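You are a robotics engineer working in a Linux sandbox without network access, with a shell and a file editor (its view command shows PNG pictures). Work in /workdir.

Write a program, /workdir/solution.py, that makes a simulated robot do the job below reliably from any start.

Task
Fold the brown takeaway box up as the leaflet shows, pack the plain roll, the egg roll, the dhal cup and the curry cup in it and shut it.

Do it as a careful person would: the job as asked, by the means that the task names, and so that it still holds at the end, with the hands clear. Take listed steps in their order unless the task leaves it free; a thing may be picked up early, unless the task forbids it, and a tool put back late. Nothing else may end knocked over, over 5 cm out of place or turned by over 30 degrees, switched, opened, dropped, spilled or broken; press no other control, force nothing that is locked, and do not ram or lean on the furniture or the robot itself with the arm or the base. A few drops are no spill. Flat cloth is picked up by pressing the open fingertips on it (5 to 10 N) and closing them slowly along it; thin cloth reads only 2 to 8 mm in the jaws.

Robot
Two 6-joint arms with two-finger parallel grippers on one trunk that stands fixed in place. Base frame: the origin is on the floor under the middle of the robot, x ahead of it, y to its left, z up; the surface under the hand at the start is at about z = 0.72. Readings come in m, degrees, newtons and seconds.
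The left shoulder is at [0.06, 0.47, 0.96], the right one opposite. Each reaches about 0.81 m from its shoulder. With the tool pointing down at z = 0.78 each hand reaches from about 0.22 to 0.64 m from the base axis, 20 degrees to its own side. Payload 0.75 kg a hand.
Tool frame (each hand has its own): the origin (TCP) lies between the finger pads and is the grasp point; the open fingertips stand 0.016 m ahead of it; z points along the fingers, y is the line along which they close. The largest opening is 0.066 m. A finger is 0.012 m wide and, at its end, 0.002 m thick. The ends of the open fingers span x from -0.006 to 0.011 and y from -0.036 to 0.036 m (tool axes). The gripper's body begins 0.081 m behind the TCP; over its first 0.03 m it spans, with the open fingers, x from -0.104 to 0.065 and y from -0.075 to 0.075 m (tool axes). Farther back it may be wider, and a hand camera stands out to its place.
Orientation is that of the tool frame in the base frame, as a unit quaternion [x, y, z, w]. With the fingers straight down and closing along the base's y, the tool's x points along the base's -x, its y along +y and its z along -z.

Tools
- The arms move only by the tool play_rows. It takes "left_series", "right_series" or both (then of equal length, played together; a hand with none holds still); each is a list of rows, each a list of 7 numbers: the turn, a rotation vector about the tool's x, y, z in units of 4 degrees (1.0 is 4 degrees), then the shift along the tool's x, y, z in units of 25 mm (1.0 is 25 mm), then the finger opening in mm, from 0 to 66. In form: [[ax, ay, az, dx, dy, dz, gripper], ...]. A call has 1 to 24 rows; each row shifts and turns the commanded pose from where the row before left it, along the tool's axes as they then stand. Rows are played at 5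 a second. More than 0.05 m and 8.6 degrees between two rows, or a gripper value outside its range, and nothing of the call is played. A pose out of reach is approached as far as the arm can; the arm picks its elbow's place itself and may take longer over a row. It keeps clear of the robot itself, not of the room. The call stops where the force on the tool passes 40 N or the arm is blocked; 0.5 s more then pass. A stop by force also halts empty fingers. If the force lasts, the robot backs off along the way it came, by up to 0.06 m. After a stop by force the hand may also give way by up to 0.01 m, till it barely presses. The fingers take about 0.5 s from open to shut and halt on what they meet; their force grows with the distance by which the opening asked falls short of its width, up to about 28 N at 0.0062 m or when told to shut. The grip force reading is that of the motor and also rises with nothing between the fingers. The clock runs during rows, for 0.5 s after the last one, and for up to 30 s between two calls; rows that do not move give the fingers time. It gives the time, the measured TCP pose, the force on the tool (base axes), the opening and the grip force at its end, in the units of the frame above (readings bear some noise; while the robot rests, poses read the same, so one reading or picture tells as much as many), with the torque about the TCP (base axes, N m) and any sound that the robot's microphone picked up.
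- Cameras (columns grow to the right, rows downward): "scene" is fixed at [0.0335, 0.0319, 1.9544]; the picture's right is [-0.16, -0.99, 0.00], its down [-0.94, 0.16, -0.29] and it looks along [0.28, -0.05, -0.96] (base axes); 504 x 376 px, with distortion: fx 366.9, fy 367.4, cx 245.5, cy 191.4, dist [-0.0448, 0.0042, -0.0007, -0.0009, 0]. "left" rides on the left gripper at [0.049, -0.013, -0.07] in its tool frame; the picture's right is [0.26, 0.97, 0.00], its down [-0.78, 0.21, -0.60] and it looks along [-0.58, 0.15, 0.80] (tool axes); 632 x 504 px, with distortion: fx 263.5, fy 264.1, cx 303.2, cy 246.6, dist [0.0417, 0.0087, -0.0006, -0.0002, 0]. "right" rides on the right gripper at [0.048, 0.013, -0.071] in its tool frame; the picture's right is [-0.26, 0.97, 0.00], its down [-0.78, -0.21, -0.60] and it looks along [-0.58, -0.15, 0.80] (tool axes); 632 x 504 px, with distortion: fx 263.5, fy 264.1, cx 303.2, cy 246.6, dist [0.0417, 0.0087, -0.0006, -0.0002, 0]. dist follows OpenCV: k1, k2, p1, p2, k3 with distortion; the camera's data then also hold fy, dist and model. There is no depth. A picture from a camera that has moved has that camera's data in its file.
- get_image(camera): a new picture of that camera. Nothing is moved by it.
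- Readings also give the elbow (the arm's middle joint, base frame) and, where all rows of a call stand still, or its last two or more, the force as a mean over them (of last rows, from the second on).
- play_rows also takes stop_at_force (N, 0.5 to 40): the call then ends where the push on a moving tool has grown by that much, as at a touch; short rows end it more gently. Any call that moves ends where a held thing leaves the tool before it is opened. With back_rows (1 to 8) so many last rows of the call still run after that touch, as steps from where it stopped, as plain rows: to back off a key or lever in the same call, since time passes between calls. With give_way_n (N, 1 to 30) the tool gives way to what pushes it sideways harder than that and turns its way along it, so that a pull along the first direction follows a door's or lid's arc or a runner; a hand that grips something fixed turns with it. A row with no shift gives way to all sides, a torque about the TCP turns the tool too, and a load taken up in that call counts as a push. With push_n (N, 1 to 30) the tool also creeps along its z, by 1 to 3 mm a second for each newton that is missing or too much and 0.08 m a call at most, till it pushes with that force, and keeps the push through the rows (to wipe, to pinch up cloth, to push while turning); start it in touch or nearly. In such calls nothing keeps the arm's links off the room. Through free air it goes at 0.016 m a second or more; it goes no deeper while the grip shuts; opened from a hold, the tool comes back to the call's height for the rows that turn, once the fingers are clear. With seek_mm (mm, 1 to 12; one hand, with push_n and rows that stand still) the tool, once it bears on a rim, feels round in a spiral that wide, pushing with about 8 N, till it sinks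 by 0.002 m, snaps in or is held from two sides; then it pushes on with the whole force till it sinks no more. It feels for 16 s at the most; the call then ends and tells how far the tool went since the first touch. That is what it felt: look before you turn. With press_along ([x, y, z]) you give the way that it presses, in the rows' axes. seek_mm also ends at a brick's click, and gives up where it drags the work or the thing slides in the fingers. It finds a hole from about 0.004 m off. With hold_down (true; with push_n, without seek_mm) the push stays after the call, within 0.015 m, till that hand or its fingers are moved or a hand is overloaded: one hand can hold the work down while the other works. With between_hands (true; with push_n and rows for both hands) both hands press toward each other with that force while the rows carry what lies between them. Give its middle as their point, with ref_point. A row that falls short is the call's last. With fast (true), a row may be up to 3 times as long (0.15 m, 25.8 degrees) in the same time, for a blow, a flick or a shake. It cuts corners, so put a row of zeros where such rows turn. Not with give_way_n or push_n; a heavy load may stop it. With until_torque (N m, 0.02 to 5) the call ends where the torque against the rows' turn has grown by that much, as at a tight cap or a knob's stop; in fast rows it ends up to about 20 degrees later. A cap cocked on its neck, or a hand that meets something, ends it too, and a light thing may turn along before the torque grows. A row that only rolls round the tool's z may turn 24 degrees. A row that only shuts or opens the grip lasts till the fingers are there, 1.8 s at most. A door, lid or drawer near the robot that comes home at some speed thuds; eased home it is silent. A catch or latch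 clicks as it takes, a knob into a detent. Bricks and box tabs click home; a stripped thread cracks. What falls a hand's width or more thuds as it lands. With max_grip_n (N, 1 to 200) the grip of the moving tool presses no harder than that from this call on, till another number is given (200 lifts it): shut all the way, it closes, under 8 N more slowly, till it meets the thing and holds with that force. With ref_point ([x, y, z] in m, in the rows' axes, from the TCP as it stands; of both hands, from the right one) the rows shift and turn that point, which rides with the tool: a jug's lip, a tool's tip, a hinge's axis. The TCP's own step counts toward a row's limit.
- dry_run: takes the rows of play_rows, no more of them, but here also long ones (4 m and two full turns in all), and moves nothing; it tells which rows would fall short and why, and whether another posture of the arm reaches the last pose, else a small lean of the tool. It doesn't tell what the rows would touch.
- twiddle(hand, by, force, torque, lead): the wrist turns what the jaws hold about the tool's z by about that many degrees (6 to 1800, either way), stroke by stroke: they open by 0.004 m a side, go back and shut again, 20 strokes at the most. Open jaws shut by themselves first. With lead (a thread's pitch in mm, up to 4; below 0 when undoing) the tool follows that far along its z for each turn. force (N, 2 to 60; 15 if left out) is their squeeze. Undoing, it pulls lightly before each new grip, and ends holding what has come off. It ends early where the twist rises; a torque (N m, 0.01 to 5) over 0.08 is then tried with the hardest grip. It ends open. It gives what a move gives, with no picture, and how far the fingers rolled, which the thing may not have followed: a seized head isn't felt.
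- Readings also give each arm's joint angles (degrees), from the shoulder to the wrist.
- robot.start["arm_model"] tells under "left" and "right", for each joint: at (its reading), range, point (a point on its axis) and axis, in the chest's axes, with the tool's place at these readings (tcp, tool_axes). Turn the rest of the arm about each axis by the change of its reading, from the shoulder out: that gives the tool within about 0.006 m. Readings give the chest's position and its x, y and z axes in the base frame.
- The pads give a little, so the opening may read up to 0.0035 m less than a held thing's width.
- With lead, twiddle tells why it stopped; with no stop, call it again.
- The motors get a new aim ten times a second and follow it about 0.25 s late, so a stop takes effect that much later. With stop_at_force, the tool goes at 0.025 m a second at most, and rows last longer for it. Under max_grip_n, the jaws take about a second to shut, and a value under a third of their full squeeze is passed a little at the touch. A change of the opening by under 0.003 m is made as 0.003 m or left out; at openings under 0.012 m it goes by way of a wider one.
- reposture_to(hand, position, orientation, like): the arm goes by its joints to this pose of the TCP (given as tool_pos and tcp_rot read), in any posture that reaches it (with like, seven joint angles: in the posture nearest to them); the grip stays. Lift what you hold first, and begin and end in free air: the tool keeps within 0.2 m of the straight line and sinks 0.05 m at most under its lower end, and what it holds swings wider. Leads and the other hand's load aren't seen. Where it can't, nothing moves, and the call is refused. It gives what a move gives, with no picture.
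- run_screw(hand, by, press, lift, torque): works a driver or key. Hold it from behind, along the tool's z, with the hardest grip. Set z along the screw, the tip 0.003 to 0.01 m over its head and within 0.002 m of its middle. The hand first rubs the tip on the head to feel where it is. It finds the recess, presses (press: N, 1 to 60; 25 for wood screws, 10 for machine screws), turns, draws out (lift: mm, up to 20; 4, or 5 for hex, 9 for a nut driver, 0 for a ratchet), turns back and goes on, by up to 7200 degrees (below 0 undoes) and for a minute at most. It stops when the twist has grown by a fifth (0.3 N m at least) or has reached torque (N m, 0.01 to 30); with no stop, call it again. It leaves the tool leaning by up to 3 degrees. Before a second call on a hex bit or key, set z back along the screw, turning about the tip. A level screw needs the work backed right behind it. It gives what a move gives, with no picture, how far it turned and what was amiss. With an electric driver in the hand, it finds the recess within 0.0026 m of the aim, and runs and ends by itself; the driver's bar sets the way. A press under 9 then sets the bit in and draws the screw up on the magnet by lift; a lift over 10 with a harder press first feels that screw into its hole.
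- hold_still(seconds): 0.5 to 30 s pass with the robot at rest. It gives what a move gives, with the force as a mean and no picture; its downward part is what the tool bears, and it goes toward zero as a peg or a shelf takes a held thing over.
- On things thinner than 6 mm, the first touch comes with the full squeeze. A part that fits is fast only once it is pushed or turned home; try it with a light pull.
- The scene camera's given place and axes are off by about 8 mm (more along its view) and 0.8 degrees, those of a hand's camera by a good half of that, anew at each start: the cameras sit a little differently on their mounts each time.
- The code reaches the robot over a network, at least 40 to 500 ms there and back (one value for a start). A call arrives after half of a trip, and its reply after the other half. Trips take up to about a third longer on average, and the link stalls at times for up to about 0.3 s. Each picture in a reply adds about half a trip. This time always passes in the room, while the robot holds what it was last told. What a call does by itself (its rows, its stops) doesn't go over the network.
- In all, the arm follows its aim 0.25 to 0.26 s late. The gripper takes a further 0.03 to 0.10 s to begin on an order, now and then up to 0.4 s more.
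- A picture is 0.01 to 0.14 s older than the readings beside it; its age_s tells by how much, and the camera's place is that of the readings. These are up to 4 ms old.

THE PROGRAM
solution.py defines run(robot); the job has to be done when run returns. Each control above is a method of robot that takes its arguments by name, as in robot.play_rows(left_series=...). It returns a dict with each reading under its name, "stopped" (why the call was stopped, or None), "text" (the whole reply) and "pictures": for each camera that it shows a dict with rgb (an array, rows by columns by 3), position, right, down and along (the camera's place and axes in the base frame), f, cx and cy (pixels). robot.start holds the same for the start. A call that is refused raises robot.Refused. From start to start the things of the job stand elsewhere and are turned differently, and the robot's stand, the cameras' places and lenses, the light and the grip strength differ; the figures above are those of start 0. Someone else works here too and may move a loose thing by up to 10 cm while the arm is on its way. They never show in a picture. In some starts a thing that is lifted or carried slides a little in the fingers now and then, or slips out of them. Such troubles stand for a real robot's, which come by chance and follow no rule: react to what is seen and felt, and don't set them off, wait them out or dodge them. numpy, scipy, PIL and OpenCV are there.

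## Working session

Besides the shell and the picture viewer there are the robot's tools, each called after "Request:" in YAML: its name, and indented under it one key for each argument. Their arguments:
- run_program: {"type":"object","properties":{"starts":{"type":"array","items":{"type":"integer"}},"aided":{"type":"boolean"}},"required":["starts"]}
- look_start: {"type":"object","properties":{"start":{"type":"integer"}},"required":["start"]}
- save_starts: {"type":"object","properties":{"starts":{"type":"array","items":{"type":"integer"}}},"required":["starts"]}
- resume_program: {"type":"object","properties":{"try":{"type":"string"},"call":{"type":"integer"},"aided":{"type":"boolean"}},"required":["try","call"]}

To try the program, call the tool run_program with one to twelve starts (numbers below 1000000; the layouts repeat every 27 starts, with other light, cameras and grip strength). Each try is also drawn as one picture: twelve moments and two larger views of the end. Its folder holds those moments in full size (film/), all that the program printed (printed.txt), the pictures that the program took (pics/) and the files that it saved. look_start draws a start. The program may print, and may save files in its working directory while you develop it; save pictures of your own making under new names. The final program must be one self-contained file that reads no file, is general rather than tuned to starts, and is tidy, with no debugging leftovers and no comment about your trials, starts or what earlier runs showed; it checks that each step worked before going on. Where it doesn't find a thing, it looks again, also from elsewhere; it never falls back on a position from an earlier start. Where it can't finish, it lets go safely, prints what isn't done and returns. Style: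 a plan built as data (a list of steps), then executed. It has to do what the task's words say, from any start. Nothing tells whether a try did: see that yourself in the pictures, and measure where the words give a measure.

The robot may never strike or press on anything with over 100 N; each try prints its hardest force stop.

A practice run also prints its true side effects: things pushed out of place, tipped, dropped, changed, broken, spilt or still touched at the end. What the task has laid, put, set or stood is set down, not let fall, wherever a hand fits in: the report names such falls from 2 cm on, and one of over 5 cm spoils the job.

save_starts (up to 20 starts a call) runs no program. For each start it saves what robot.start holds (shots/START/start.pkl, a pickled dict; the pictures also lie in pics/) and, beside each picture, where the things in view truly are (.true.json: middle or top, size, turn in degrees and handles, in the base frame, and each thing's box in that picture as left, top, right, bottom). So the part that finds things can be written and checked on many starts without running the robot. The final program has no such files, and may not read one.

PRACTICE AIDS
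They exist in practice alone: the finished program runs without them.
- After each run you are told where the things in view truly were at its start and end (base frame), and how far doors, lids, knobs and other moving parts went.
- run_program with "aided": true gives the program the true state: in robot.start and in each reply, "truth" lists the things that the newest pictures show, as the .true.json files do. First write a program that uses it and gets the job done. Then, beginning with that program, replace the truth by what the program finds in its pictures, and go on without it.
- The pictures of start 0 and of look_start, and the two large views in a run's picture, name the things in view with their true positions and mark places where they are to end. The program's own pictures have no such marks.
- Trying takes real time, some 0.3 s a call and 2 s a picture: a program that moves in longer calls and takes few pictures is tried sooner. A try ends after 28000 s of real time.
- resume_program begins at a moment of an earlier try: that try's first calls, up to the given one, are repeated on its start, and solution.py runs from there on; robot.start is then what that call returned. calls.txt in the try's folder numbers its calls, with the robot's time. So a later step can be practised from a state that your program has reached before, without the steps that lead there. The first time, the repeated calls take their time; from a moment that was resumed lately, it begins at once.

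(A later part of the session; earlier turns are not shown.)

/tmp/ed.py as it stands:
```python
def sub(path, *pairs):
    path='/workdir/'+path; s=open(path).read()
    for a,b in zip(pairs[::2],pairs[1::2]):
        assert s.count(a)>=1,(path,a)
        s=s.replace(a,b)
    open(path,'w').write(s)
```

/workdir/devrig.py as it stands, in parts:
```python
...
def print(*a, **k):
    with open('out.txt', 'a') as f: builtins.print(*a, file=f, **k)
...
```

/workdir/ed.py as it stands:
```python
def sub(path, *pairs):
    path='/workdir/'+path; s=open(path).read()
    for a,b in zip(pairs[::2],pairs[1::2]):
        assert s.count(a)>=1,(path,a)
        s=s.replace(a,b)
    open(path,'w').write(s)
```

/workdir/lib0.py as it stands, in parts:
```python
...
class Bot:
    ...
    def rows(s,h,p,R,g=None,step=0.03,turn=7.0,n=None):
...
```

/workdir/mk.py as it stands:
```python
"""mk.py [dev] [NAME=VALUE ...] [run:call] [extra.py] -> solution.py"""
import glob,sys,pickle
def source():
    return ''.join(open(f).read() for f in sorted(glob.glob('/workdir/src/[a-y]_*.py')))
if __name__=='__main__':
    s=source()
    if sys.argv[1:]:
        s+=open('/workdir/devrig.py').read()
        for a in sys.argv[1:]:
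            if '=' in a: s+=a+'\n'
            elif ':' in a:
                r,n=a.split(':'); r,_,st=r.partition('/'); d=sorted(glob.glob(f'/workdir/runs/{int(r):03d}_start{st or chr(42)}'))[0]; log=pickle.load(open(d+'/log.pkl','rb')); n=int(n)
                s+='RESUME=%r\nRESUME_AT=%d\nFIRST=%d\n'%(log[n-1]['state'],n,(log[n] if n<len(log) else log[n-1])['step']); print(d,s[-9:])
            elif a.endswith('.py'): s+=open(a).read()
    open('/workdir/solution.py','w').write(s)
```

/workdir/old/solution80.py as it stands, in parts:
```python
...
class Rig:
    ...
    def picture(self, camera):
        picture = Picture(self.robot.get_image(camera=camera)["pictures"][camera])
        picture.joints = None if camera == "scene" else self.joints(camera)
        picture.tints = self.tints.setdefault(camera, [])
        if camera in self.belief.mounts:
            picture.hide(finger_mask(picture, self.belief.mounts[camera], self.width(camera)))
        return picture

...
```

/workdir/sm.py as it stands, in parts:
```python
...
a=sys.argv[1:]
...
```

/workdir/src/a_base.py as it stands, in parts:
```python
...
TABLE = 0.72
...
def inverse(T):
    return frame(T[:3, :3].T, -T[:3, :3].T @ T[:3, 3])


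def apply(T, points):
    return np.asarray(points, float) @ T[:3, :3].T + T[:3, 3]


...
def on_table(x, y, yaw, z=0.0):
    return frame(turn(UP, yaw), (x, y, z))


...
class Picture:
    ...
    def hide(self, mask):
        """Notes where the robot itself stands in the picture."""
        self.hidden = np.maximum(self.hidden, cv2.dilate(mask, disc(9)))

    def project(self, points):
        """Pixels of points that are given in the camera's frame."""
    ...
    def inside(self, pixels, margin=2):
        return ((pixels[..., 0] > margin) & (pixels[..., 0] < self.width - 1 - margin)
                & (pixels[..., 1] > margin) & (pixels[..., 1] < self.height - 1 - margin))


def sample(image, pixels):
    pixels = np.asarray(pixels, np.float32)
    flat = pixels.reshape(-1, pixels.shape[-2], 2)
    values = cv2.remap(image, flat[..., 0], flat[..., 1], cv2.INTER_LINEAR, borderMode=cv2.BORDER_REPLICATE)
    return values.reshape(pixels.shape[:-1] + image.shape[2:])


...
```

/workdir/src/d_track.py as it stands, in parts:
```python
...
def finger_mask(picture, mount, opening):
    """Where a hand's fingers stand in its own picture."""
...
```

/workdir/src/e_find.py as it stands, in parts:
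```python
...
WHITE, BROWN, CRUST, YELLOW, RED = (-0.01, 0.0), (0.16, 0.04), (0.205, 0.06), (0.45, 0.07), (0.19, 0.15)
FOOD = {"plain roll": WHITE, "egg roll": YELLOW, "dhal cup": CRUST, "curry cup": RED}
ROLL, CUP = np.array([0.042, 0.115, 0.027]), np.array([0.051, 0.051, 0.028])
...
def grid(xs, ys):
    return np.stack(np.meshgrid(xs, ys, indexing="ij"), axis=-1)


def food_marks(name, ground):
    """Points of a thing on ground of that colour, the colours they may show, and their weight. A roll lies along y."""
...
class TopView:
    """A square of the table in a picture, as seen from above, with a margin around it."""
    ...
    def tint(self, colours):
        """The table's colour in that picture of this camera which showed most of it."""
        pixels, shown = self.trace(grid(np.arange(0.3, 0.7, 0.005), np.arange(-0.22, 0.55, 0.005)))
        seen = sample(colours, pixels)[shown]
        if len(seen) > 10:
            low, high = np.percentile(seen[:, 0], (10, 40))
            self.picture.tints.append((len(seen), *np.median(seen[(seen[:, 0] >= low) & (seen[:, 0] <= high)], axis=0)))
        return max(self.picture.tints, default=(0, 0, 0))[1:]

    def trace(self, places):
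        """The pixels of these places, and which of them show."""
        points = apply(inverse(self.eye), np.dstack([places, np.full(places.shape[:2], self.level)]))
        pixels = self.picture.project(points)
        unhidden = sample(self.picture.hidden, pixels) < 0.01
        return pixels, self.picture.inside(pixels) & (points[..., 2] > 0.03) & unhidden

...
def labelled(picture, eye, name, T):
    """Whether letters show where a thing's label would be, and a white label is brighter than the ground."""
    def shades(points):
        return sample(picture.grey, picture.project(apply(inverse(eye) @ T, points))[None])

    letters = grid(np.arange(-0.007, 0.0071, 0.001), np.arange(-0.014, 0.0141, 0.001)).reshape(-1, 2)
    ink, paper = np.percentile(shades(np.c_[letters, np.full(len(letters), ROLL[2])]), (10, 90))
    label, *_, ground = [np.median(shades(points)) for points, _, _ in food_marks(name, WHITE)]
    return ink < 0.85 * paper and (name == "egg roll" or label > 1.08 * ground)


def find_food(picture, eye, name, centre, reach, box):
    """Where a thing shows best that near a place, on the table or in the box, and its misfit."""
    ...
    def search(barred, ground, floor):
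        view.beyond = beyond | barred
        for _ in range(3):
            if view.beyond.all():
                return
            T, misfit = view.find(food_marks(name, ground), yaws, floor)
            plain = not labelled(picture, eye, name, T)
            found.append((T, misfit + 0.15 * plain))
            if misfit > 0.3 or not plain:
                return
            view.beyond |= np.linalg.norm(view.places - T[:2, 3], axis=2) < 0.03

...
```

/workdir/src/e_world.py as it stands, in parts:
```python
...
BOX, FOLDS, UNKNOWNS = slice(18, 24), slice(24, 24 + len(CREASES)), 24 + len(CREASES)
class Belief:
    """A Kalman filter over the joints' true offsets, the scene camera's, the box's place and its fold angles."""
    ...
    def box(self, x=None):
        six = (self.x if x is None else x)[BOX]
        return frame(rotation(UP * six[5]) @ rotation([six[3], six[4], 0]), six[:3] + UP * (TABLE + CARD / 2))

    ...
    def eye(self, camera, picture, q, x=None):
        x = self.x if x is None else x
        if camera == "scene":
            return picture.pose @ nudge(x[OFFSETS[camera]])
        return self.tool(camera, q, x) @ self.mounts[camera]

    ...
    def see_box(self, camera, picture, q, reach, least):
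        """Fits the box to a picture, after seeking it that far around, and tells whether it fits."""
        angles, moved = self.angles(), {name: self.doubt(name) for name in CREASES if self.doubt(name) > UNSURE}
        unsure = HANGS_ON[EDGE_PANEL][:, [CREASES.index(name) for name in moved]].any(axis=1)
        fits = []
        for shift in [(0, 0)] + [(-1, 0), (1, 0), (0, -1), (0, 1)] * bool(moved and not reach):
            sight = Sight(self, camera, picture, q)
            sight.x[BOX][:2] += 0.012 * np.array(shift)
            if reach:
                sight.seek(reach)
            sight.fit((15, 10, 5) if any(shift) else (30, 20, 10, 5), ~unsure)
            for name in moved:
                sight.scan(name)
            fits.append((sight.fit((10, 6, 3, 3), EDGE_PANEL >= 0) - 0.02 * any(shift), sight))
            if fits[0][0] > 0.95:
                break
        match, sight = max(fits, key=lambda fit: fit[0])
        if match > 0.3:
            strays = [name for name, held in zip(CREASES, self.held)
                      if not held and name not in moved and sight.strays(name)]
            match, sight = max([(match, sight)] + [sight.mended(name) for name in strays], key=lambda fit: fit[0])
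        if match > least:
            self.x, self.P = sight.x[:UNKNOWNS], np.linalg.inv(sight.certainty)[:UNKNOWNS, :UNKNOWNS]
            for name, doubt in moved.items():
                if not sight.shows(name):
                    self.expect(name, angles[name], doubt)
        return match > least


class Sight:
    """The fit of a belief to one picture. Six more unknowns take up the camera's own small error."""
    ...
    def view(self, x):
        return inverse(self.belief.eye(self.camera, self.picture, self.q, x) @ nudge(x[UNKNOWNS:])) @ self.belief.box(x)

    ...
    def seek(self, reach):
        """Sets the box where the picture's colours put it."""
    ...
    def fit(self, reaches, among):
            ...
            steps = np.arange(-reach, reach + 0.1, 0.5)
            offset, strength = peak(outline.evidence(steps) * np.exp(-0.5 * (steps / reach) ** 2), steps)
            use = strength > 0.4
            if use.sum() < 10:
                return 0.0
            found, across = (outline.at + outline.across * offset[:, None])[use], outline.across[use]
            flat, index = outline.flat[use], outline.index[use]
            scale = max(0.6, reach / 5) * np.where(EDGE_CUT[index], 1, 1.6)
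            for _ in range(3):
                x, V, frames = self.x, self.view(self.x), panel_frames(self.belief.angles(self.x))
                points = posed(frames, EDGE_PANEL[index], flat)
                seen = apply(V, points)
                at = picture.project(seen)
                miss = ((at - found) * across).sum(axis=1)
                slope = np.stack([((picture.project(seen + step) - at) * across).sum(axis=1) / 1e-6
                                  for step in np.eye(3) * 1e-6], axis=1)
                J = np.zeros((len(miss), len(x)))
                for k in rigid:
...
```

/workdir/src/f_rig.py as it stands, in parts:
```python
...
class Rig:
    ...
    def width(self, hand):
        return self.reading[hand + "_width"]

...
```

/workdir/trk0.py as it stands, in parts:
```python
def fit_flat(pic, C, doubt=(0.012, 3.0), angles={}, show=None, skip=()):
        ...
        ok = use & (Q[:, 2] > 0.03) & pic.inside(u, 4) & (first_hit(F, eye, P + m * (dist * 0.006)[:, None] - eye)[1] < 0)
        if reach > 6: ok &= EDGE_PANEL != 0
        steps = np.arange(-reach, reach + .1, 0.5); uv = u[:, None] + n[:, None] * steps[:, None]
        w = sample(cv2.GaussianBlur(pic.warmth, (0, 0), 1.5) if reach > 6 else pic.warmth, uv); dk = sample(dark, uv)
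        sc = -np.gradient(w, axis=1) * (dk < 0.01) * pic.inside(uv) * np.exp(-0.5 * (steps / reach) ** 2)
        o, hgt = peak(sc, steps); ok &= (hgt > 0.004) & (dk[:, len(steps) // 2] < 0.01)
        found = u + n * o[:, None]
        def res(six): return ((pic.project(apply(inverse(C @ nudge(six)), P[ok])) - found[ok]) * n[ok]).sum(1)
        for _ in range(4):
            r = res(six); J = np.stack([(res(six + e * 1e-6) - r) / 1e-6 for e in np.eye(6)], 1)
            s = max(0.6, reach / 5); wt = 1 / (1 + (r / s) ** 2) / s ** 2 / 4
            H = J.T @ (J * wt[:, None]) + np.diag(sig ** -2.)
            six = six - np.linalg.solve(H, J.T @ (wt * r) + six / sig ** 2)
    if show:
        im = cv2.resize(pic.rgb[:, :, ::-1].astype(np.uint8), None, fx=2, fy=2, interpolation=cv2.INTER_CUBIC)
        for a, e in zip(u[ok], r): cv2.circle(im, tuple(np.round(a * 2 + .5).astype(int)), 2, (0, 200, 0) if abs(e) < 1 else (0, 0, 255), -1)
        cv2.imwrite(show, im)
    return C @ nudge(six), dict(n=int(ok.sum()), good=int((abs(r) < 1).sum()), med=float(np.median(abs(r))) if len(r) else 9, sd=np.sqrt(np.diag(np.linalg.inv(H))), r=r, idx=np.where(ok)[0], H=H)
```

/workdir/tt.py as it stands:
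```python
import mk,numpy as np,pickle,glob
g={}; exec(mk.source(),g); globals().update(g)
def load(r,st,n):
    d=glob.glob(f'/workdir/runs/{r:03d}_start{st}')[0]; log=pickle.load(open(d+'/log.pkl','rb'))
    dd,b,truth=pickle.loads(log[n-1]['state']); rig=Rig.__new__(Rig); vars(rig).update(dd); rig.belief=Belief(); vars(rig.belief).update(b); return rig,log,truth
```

```bash
cd /workdir; cat > fb5.py <<'E'
"""fb5.py part parts : wide search over /tmp/wide.pkl; true local misfit and best false one"""
import sys,os
os.environ['OMP_NUM_THREADS']='1'
from tt import *
cv2.setNumThreads(1)
def pic(o):
    p=Picture(o['pic']); p.tints=list(o['tints']); p.hide(finger_mask(p,o['mount'],o['width'])); return p
def visible(o,p,name):
    t=o['truth'][name]; T=on_table(*t['centre'][:2],t['yaw']+(0 if t['size'][1]>=t['size'][0] else 90),TABLE)
    pts=np.vstack([m[0] for m in food_marks(name,WHITE)[:-1]]); px=p.project(apply(inverse(o['eye'])@T,pts))
    return (p.inside(px)&(sample(p.hidden,px[None])[0]<.01)).mean()
if __name__=='__main__':
    part,parts=map(int,sys.argv[1:3]); rows=[]
    for o in pickle.load(open('/tmp/wide.pkl','rb'))[part::parts]:
        p=pic(o)
        for name in FOOD:
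            if name not in o['truth']: continue
            t=o['truth'][name]; T,m=find_food(p,o['eye'],name,(0.45,0.1),0.32,o['box'])
            err=np.linalg.norm(T[:2,3]-t['centre'][:2]); ok=err<.028
            Tt,mt=(T,m) if ok else find_food(p,o['eye'],name,t['centre'][:2],0.015,o['box'])
            rows.append((o['id'],o['cam'],name,ok,m,mt,visible(o,p,name),T,name in o['names']))
    pickle.dump(rows,open(f'/tmp/fb5_{part}.pkl','wb'))
E
time (python3 fb5.py 0 2 & python3 fb5.py 1 2; wait)
cat > fb6.py <<'E'
import pickle,numpy as np
R=sum([pickle.load(open(f'/tmp/fb5_{k}.pkl','rb')) for k in (0,1)],[])
for name in ('plain roll','egg roll','dhal cup','curry cup'):
    r=[x for x in R if x[2]==name]
    t=np.array([x[5] for x in r if x[6]>.9]); f=np.array([x[4] for x in r if not x[3]])
    print(name,'true',len(t),np.round(np.percentile(t,(10,50,75,90,97)),2),'false',len(f),np.round(np.percentile(f,(0,5,10,25,50)),2))
    print('  false<.33:',*['%s%s %.2f(true %.2f v%.1f) at %d,%d;'%(x[0],x[1][0],x[4],x[5],x[6],*x[7][:2,3]*1000) for x in r if not x[3] and x[4]<.33])
    print('  true>.27:',*['%s%s %.2f;'%(x[0],x[1][0],x[5]) for x in r if x[6]>.9 and x[5]>.27])
E
python3 fb6.py
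```

```text
plain roll true 147 [0.1  0.14 0.17 0.23 0.28] false 51 [0.21 0.25 0.25 0.29 0.42]
  false<.33: 78/41:664r 0.29(true 1.00 v0.0) at 578,-145; 78/46:41l 0.31(true 0.63 v0.0) at 602,268; 81/51:30l 0.28(true 0.48 v0.3) at 492,122; 81/55:38l 0.29(true 0.59 v0.0) at 656,340; 81/55:557l 0.27(true 0.38 v0.3) at 608,0; 81/63:575r 0.27(true 0.49 v0.3) at 633,277; 78/38:26r 0.21(true 0.22 v1.0) at 641,97; 78/46:28r 0.24(true 0.47 v0.4) at 618,225; 78/46:33l 0.26(true 0.64 v0.0) at 595,258; 78/46:564l 0.32(true 0.63 v0.0) at 534,99; 78/46:628r 0.25(true 1.00 v0.0) at 604,239; 78/46:647r 0.25(true 1.00 v0.0) at 607,243; 78/46:666r 0.25(true 1.00 v0.0) at 607,243; 81/55:36l 0.27(true 0.36 v0.3) at 605,2; 81/61:26r 0.23(true 0.22 v1.0) at 597,105; 81/63:581r 0.27(true 0.49 v0.3) at 633,276;
  true>.27: 77/22:568r 0.27; 77/22:590r 0.28; 78/46:636r 0.28; 78/46:655r 0.28; 78/46:674r 0.28; 77/10:619r 0.44; 77/10:638r 0.45; 79/50:26r 0.28;
egg roll true 103 [0.08 0.12 0.16 0.27 0.31] false 52 [0.4  0.41 0.42 0.43 0.44]
  false<.33:
  true>.27: 78/46:36r 0.31; 78/46:567r 0.28; 79/50:568r 0.28; 79/50:616r 0.31; 81/55:553l 0.43; 81/56:531r 0.27; 79/50:26r 0.29; 79/50:601r 0.29; 81/55:32l 0.36; 81/55:551l 0.28; 81/56:27r 0.28;
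dhal cup true 117 [0.04 0.07 0.1  0.17 0.36] false 52 [0.35 0.36 0.37 0.48 0.56]
  false<.33:
  true>.27: 81/63:26r 0.56; 81/63:551r 0.39; 81/63:575r 0.39; 81/51:544r 0.31; 81/63:581r 0.54;
curry cup true 96 [0.05 0.09 0.11 0.25 0.44] false 64 [0.44 0.46 0.48 0.59 0.6 ]
  false<.33:
  true>.27: 76/0:456r 0.29; 78/30:27r 0.46; 78/46:28r 0.47; 78/46:559r 0.43; 78/46:628r 0.44; 78/46:647r 0.44; 78/46:666r 0.44;
real	3m49.633s
user	7m11.693s
sys	0m4.388s
```

```bash
cd /workdir; cat > a_.py <<'E'
from fb5 import *
R=sum([pickle.load(open(f'/tmp/fb5_{k}.pkl','rb')) for k in (0,1)],[]); W={o['id']:o for o in pickle.load(open('/tmp/wide.pkl','rb'))}
def crop(o,T,txt):
    p=pic(o); g=grid(np.arange(-.05,.05,.001),np.arange(-.09,.09,.001)); px=p.project(apply(inverse(o['eye'])@T,np.dstack([g,0*g[...,0]+.024])))
    im=np.ascontiguousarray(np.clip(sample(p.rgb,px),0,255).astype(np.uint8)[:,:,::-1]); cv2.putText(im,txt,(1,9),0,.33,(255,0,0),1); return im
ims=[crop(W[x[0]],x[7],'%s %.2f'%(x[0],x[4])) for x in R if x[2]=='plain roll' and not x[3] and x[4]<.38][:24]
ims+=[np.zeros_like(ims[0])]*(-len(ims)%6)
tr=sorted([x for x in R if x[2]=='plain roll' and x[3]],key=lambda x:-x[4])
ims+=[crop(W[x[0]],x[7],'%s %.2f'%(x[0],x[4])) for x in tr[:24]+tr[30::20][:6]]
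ims+=[np.zeros_like(ims[0])]*(-len(ims)%6)
cv2.imwrite('v/a.png',np.vstack([np.hstack(ims[k:k+6]) for k in range(0,len(ims),6)]))
E
python3 a_.py
```

```text
(no output)
```

View /workdir/v/a.png

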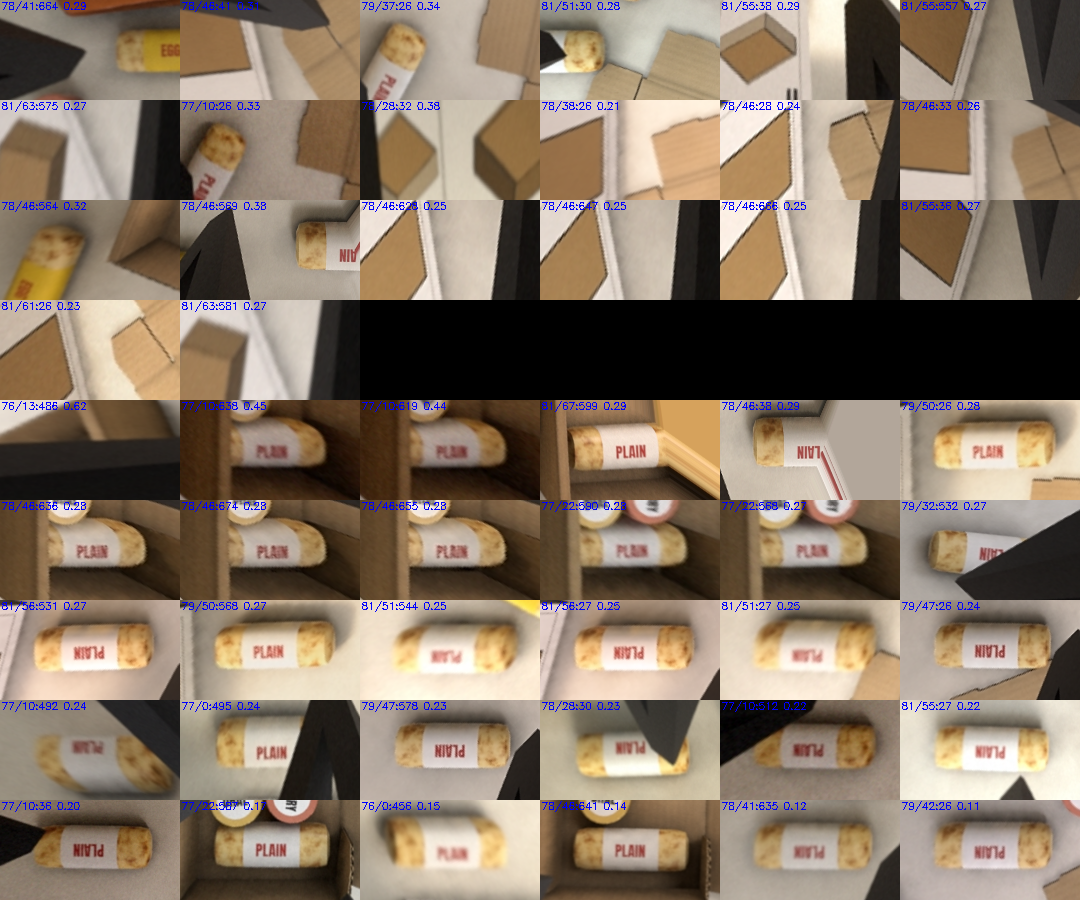

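```bash
cd /workdir; cat > a_.py <<'E'
from fb5 import *
R=sum([pickle.load(open(f'/tmp/fb5_{k}.pkl','rb')) for k in (0,1)],[]); W={o['id']:o for o in pickle.load(open('/tmp/wide.pkl','rb'))}
def feat(o,T):
    p=pic(o); L=grid(np.arange(-0.007, 0.0071, 0.001), np.arange(-0.016, 0.0161, 0.001)).reshape(-1, 2)
    def s(im,pts): return sample(im,p.project(apply(inverse(o['eye'])@T,pts))[None])[0]
    P=np.c_[L,np.full(len(L),ROLL[2])]; lab=food_marks('plain roll',WHITE)[0][0]
    red=p.redness-0.35*p.warmth
    return np.percentile(s(red,P),85)-np.median(s(red,lab))
for name in ('plain roll','egg roll'):
    t=sorted((feat(W[x[0]],x[7]),x[0],x[4]) for x in R if x[2]==name and x[3]); f=sorted((feat(W[x[0]],x[7]),x[0],x[4]) for x in R if x[2]==name and not x[3])
    print(name,'true',np.round(np.percentile([a[0] for a in t],(10,50,90)),3),*['%.3f %s %.2f;'%a for a in t[:10]]); print(' false',*['%.3f %s %.2f;'%a for a in f[-8:]])
del W
out={}
for o in pickle.load(open('/tmp/near.pkl','rb')):
    name=o['names'][0]
    if 'roll' in name:
        t=o['truth'][name]; p=pic(o); T,m=find_food(p,o['eye'],name,t['centre'][:2],0.015,o['box']); out.setdefault(name,[]).append((feat(o,T),o['id'],m))
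for name,t in out.items():
    t.sort(); print('near',name,len(t),np.round(np.percentile([a[0] for a in t],(10,50,90)),3),*['%.3f %s %.2f;'%a for a in t[:10]])
E
time python3 a_.py
```

```text
plain roll true [0.084 0.102 0.124] -0.000 76/13:486 0.62; 0.072 79/27:27 0.14; 0.073 79/27:530 0.16; 0.076 76/0:456 0.15; 0.076 77/0:27 0.14; 0.077 76/0:28 0.14; 0.077 77/0:492 0.14; 0.079 81/51:544 0.25; 0.081 79/40:27 0.13; 0.082 81/51:27 0.25;
 false 0.004 77/22:592 0.63; 0.004 77/22:560 0.63; 0.004 81/55:557 0.27; 0.004 77/22:570 0.48; 0.004 81/61:26 0.23; 0.004 77/10:611 0.50; 0.005 77/10:640 0.65; 0.007 78/41:664 0.29;
egg roll true [0.089 0.121 0.165] 0.003 78/46:41 0.43; 0.004 81/55:34 0.45; 0.005 77/22:590 0.47; 0.006 77/22:568 0.48; 0.006 81/63:29 0.36; 0.007 78/38:747 0.33; 0.010 81/63:554 0.33; 0.012 78/46:569 0.36; 0.012 78/43:26 0.48; 0.025 78/43:715 0.48;
 false 0.009 77/10:621 0.43; 0.009 77/22:582 0.49; 0.010 79/37:548 0.44; 0.012 77/10:588 0.43; 0.014 77/7:602 0.43; 0.015 77/10:630 0.43; 0.015 77/10:611 0.44; 0.016 77/10:497 0.41;
near plain roll 158 [0.11  0.202 0.228] 0.000 81/63:578 0.65; 0.000 81/63:584 0.65; 0.000 81/63:590 0.65; 0.000 81/63:596 0.65; 0.000 81/63:602 0.65; 0.000 81/63:608 0.65; 0.000 81/63:618 0.65; 0.000 81/63:624 0.65; 0.000 81/63:630 0.65; 0.000 81/63:636 0.65;
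near egg roll 128 [0.194 0.228 0.255] 0.005 77/10:584 0.71; 0.007 78/41:661 0.33; 0.174 78/41:668 0.10; 0.181 78/41:655 0.09; 0.182 79/37:595 0.09; 0.183 78/46:596 0.19; 0.185 79/37:606 0.17; 0.187 81/66:600 0.07; 0.189 81/55:596 0.11; 0.190 78/46:599 0.09;
real	1m8.989s
user	1m4.689s
sys	0m3.673s
```

```bash
cd /workdir; python3 sm.py 81/59 s0 | cut -c1-150 | head -30; cat > a_.py <<'E'
from tt import *
import copy
rig,log,tr=load(81,59,16); e=log[15]; before,moved,reach=e['fits'][0]; c=e['cam']
for reach in (0,0.05):
    w=Belief(); vars(w).update(copy.deepcopy(before)); p=Picture(e['pic']); p.hide(finger_mask(p,w.mounts[c],rig.width(c)))
    print(reach,w.see_box(c,p,e['q'],reach,0.9),p.tints,w.box()[:2,3],tr['brown takeaway box']['centre'])
print(rig.tints)
cv2.imwrite('v/a.png',np.hstack([np.clip(p.rgb[:,:,::-1],0,255),np.dstack([np.clip(p.warmth*600+60,0,255)]*3)]).astype(np.uint8))
E
python3 a_.py
```

```text
== 0 look over the table (after #0, 0s)
#1 travel<park l 328,579,256 e-1,0,-1 F6,1,1 w66.1/0 | box=526,331,-7 CC=510,-32,734,65 DC=467,50,734,-167 ER=604,55,733,-106 PR=381,43,733,172
#3 travel<park r 328,-582,256 e0,0,-1 F5,0,1 w66.1/0 |
#5 LOOK s m1.00 at 542,318,-7 err 16,-13,0.3
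#6 travel<survey r -82,-307,220 e-11,6,3 F-4,-7,-1 w66.1/0 |
#7 travel<survey r -82,-307,220 e-3,1,1 F-4,-7,-1 w66.1/0 |
#8 LOOK r m0.98 at 538,321,-7 err 12,-10,0.1
#9 travel<survey r 38,-340,135 e0,-1,-1 F1,1,1 w66.1/0 |
#10 LOOK r m0.96 at 536,326,-7 err 10,-5,-0.3
#11 travel<survey r -31,-276,109 e-1,1,1 F1,2,2 w66.1/0 |
#12 LOOK r m0.99 at 536,329,-7 err 10,-2,-0.4
#13 travel<park r 1,-858,260 e1,-3,-5 F5,-1,0 w66.1/0 |
#14 travel<park r -87,-928,255 e0,0,-1 F5,-1,0 w66.1/0 |
#15 travel<survey l -88,23,243 e0,-1,-1 F-6,1,-2 w66.1/0 |
#16 LOOK l m0.11 BAD at 538,328,-8 err 12,-3,-0.5
#16 LOOK l m0.12 BAD at 537,328,-7 err 11,-3,-0.5
look over the table: the box does not show as it should
#17 let_go<recover l -87,23,243 e0,-1,-1 F-5,2,-2 w66.1/0 |
#18 let_go<recover r -88,-928,254 e-1,0,-1 F4,-1,0 w66.1/0 |
#19 travel<park l -237,227,263 e0,1,1 F4,2,1 w66.1/0 |
#20 LOOK s m1.00 at 539,327,-8 err 13,-4,-0.6
== 0 look over the table (after #20, 67s)
#23 LOOK s m1.00 at 541,326,-8 err 15,-5,-0.7
#24 travel<survey r -32,-364,229 e-9,5,4 F-5,-8,-2 w66.1/0 |
#25 travel<survey r -79,-305,218 e-3,2,0 F-5,-9,-1 w66.1/0 |
#26 LOOK r m0.97 at 541,326,-8 err 15,-5,-0.6
#27 travel<survey r 47,-344,136 e2,-2,0 F-1,0,2 w66.1/0 |
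#28 LOOK r m0.95 at 541,327,-8 err 15,-4,-0.7
#29 travel<survey r -26,-277,110 e-1,1,1 F1,2,2 w66.1/0 |
#30 LOOK r m0.99 at 541,327,-8 err 15,-4,-0.8
0 True [] [0.534142   0.33056001] [0.526, 0.331, 0.721]
0.05 False [(4755, np.float32(0.18733707), np.float32(0.07107721))] [0.53643877 0.32881235] [0.526, 0.331, 0.721]
{'left': [(4755, np.float32(0.18733707), np.float32(0.07107721)), (4755, np.float32(0.18733707), np.float32(0.07107721))], 'right': [(7540, np.float32(0.080965884), np.float32(0.02451837)), (7381, np.float32(0.081265256), np.float32(0.02547864)), (6531, np.float32(0.07915965), np.float32(0.024979098))], 'scene': [(12320, np.float32(0.09061809), np.float32(0.03591138))]}
```

View /workdir/v/a.png

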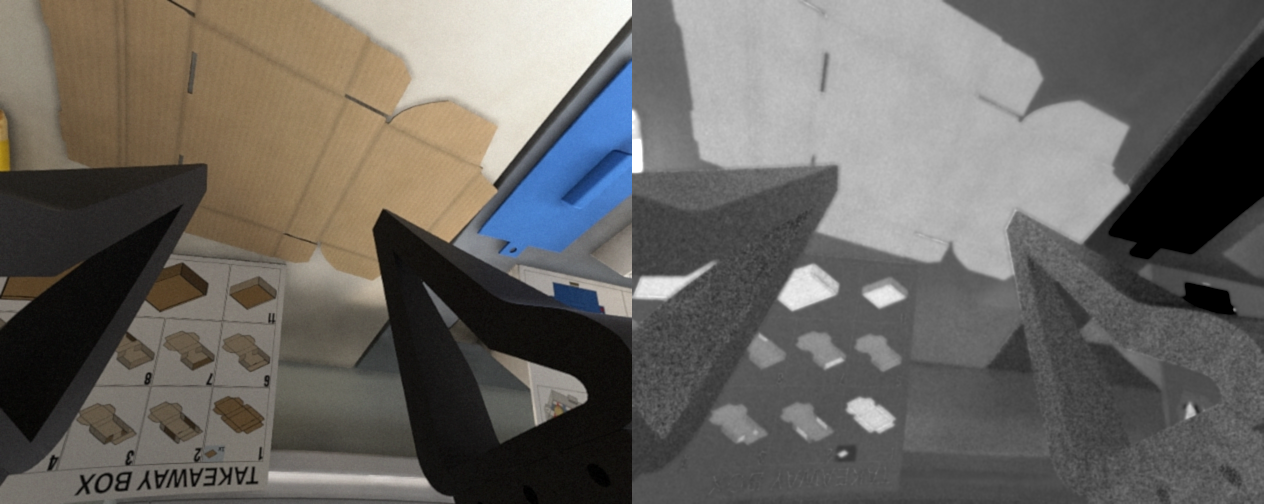

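```bash
cd /workdir; cat > a_.py <<'E'
from ed import sub
sub('src/e_find.py',
'''        """The table's colour in that picture of this camera which showed most of it."""
        pixels, shown = self.trace(grid(np.arange(0.3, 0.7, 0.005), np.arange(-0.22, 0.55, 0.005)))
        seen = sample(colours, pixels)[shown]
        if len(seen) > 10:
            low, high = np.percentile(seen[:, 0], (10, 40))
            self.picture.tints.append((len(seen), *np.median(seen[(seen[:, 0] >= low) & (seen[:, 0] <= high)], axis=0)))
''','''        """The table's colour, the least warm one of a wide area, in this camera's picture that showed most of it."""
        pixels, shown = self.trace(grid(np.arange(0.3, 0.7, 0.005), np.arange(-0.22, 0.55, 0.005)))
        seen = sample(colours, pixels)[shown]
        if len(seen) > 100:
            levels = np.percentile(seen[:, 0], range(101))
            least = levels[np.argmax(levels[10:] - levels[:-10] < 0.03)]
            bare = seen[(seen[:, 0] >= least) & (seen[:, 0] < least + 0.08)]
            self.picture.tints.append((len(bare), *np.percentile(bare, 40, axis=0)))
''',
'''    """Whether letters show where a thing's label would be, and a white label is brighter than the ground."""
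    def shades(points):
        return sample(picture.grey, picture.project(apply(inverse(eye) @ T, points))[None])

    letters = grid(np.arange(-0.007, 0.0071, 0.001), np.arange(-0.014, 0.0141, 0.001)).reshape(-1, 2)
    ink, paper = np.percentile(shades(np.c_[letters, np.full(len(letters), ROLL[2])]), (10, 90))
    label, *_, ground = [np.median(shades(points)) for points, _, _ in food_marks(name, WHITE)]
    return ink < 0.85 * paper and (name == "egg roll" or label > 1.08 * ground)
''','''    """Whether letters show where a thing's label would be: red ones on a roll, dark ones on a cup's white lid."""
    image = picture.redness - 0.35 * picture.warmth if "roll" in name else picture.grey
    zone = grid(np.arange(-0.007, 0.0071, 0.001), np.arange(-0.015, 0.0151, 0.001)).reshape(-1, 2)
    groups = [np.c_[zone, np.full(len(zone), ROLL[2])]] + [points for points, _, _ in food_marks(name, WHITE)]
    letters, label, *_, ground = [sample(image, picture.project(apply(inverse(eye) @ T, points))[None])
                                  for points in groups]
    if "roll" in name:
        return np.percentile(letters, 85) > np.median(label) + 0.04
    ink, paper = np.percentile(letters, (10, 90))
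    return ink < 0.85 * paper and np.median(label) > 1.08 * np.median(ground)
''',
'for _ in range(3):\n            if view.beyond.all()','for _ in range(4):\n            if view.beyond.all()',
'misfit + 0.15 * plain','misfit + (0.25 if "roll" in name else 0.15) * plain')
sub('src/e_world.py',
'''        for shift in [(0, 0)] + [(-1, 0), (1, 0), (0, -1), (0, 1)] * bool(moved and not reach):
            sight = Sight(self, camera, picture, q)
            sight.x[BOX][:2] += 0.012 * np.array(shift)
            if reach:
                sight.seek(reach)
''','''        for shift in [(0, 0)] + ([(0, 0)] if reach else [(-1, 0), (1, 0), (0, -1), (0, 1)] * bool(moved)):
            sight = Sight(self, camera, picture, q)
            sight.x[BOX][:2] += 0.012 * np.array(shift)
            if reach and not fits:
                sight.seek(reach)
''')
E
python3 a_.py; cat > a_.py <<'E'
from fb5 import *
import sys
old={}; exec(open('old/solution80.py').read(),old)
D=[]
for o in pickle.load(open('/tmp/wide.pkl','rb')):
    p=pic(o); p.tints=[]; TopView(p,o['eye'],(.45,.1),.05); a=p.tints[-1] if p.tints else (0,0,0)
    p.tints=[]; old['TopView'](p,o['eye'],(.45,.1),.05); b=p.tints[-1] if p.tints else (0,0,0)
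    D.append((a[1]-b[1],a[2]-b[2],o['id'],a,b))
D.sort(); print(np.percentile([d[0] for d in D],(5,25,50,75,95)).round(3),np.percentile([d[1] for d in D],(5,25,50,75,95)).round(3))
for d in D[:6]+D[-3:]: print(d[2],np.round(d[3],3),np.round(d[4],3))
import copy
rig,log,tr=load(81,59,16); e=log[15]; before,moved,reach=e['fits'][0]; c=e['cam']
w=Belief(); vars(w).update(copy.deepcopy(before)); p=Picture(e['pic']); p.hide(finger_mask(p,w.mounts[c],rig.width(c)))
print(w.see_box(c,p,e['q'],.05,0.9),p.tints,w.box()[:2,3])
E
python3 a_.py
```

```text
[-0.005 -0.     0.001  0.002  0.005] [-0.002 -0.     0.     0.001  0.002]
81/55:34 [2.107e+03 1.600e-02 1.000e-03] [6.859e+03 6.100e-02 3.000e-02]
78/46:33 [1.205e+03 6.400e-02 3.300e-02] [4.435e+03 8.900e-02 3.900e-02]
77/10:39 [2.008e+03 5.000e-02 2.300e-02] [5.192e+03 6.500e-02 2.700e-02]
77/10:31 [1.795e+03 7.000e-02 2.700e-02] [5.45e+03 8.20e-02 3.00e-02]
81/55:559 [3.052e+03 6.900e-02 3.200e-02] [6.225e+03 8.100e-02 3.400e-02]
81/55:38 [3.194e+03 4.500e-02 1.000e-02] [6.338e+03 5.700e-02 2.500e-02]
77/10:630 [6.519e+03 9.100e-02 4.800e-02] [6.985e+03 8.400e-02 4.700e-02]
79/37:548 [4.787e+03 5.700e-02 2.900e-02] [6.71e+03 5.00e-02 2.80e-02]
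79/47:578 [5.32e+03 5.40e-02 3.00e-02] [6.806e+03 4.300e-02 2.900e-02]
True [(3743, np.float32(0.19851907), np.float32(0.07583932))] [0.534142   0.33056001]
```

```bash
cd /workdir; cat > a_.py <<'E'
from tt import *
import copy
rig,log,tr=load(81,59,16); e=log[15]; before,moved,reach=e['fits'][0]; c=e['cam']
w=Belief(); vars(w).update(copy.deepcopy(before)); p=Picture(e['pic']); p.hide(finger_mask(p,w.mounts[c],rig.width(c)))
v=TopView(p,w.eye(c,p,e['q']),(.45,.1),.05)
px,sh=v.trace(grid(np.arange(0.3, 0.7, 0.005), np.arange(-0.22, 0.55, 0.005))); s=sample(p.warmth,px)[sh]
print(np.percentile(s,range(0,50,2)).round(3))
E
python3 a_.py
```

```text
[0.024 0.037 0.042 0.049 0.055 0.065 0.07  0.076 0.09  0.108 0.147 0.182
 0.186 0.188 0.19  0.191 0.192 0.193 0.193 0.194 0.195 0.195 0.196 0.197
 0.197]
```

```bash
cd /workdir; cat > a_.py <<'E'
from ed import sub
sub('src/e_find.py',
'''        seen = sample(colours, pixels)[shown]
        if len(seen) > 100:
            levels = np.percentile(seen[:, 0], range(101))
            least = levels[np.argmax(levels[10:] - levels[:-10] < 0.03)]
            bare = seen[(seen[:, 0] >= least) & (seen[:, 0] < least + 0.08)]
''','''        seen = sample(colours, pixels)[shown & (sample(self.picture.warmth, pixels) > -0.12)]
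        if len(seen) > 10:
            bare = seen[seen[:, 0] < np.percentile(seen[:, 0], 5) + 0.08]
''','the least warm one of a wide area, in','the least warm one but for blue, in')
E
python3 a_.py; cat > a_.py <<'E'
from fb5 import *
import sys
old={}; exec(open('old/solution80.py').read(),old)
D=[]
for o in pickle.load(open('/tmp/wide.pkl','rb')):
    p=pic(o); p.tints=[]; TopView(p,o['eye'],(.45,.1),.05); a=p.tints[-1] if p.tints else (0,0,0)
    p.tints=[]; old['TopView'](p,o['eye'],(.45,.1),.05); b=p.tints[-1] if p.tints else (0,0,0)
    D.append((a[1]-b[1],a[2]-b[2],o['id'],a,b))
np.set_printoptions(suppress=True)
D.sort(); print(np.percentile([d[0] for d in D],(5,25,50,75,95)).round(3),np.percentile([d[1] for d in D],(5,25,50,75,95)).round(3),np.percentile([d[3][1] for d in D],(0,5,50,95,100)).round(3))
for d in D[:4]+D[-3:]: print(d[2],np.round(d[3],3),np.round(d[4],3))
import copy
rig,log,tr=load(81,59,16); e=log[15]; before,moved,reach=e['fits'][0]; c=e['cam']
w=Belief(); vars(w).update(copy.deepcopy(before)); p=Picture(e['pic']); p.hide(finger_mask(p,w.mounts[c],rig.width(c)))
print(w.see_box(c,p,e['q'],.05,0.9),p.tints,w.box()[:2,3])
E
python3 a_.py; (python3 fb5.py 0 2 & python3 fb5.py 1 2; wait); python3 fb6.py
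```

```text
[-0.005 -0.     0.001  0.002  0.006] [-0.002 -0.     0.     0.001  0.002] [-0.022  0.022  0.07   0.092  0.103]
78/46:33 [1212.       0.064    0.033] [4435.       0.089    0.039]
77/10:39 [2020.       0.05     0.023] [5192.       0.065    0.027]
77/10:31 [1853.       0.069    0.027] [5450.       0.082    0.03 ]
78/46:564 [2569.       0.083    0.035] [6589.       0.093    0.038]
81/55:41 [5698.       0.025    0.007] [7931.       0.017    0.006]
79/47:26 [4883.       0.052    0.029] [6758.       0.044    0.029]
79/47:578 [5443.       0.054    0.03 ] [6806.       0.043    0.029]
True [(909, np.float32(0.054062884), np.float32(0.018915078))] [0.53415078 0.33055507]
plain roll true 147 [0.1  0.14 0.17 0.23 0.28] false 48 [0.43 0.45 0.48 0.5  0.55]
  false<.33:
  true>.27: 77/22:568r 0.27; 77/22:590r 0.28; 78/46:636r 0.28; 78/46:655r 0.28; 78/46:674r 0.28; 77/10:619r 0.44; 77/10:638r 0.45; 79/50:26r 0.28;
egg roll true 103 [0.08 0.12 0.16 0.27 0.31] false 48 [0.65 0.65 0.66 0.68 0.68]
  false<.33:
  true>.27: 78/46:36r 0.31; 78/46:567r 0.28; 79/50:568r 0.28; 79/50:616r 0.31; 81/55:553l 0.43; 81/56:531r 0.27; 79/50:26r 0.29; 79/50:601r 0.29; 81/55:32l 0.36; 81/55:551l 0.28; 81/56:27r 0.28;
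dhal cup true 117 [0.04 0.07 0.1  0.18 0.36] false 52 [0.35 0.36 0.37 0.41 0.56]
  false<.33:
  true>.27: 81/63:26r 0.41; 81/63:551r 0.39; 81/63:575r 0.39; 81/51:544r 0.31; 81/63:581r 0.54;
curry cup true 96 [0.05 0.09 0.11 0.25 0.44] false 64 [0.44 0.46 0.48 0.59 0.6 ]
  false<.33:
  true>.27: 76/0:28r 0.28; 77/0:507r 0.27; 76/0:456r 0.30; 78/30:27r 0.46; 78/46:28r 0.47; 78/46:559r 0.43; 78/46:628r 0.44; 78/46:647r 0.44; 78/46:666r 0.44;
```

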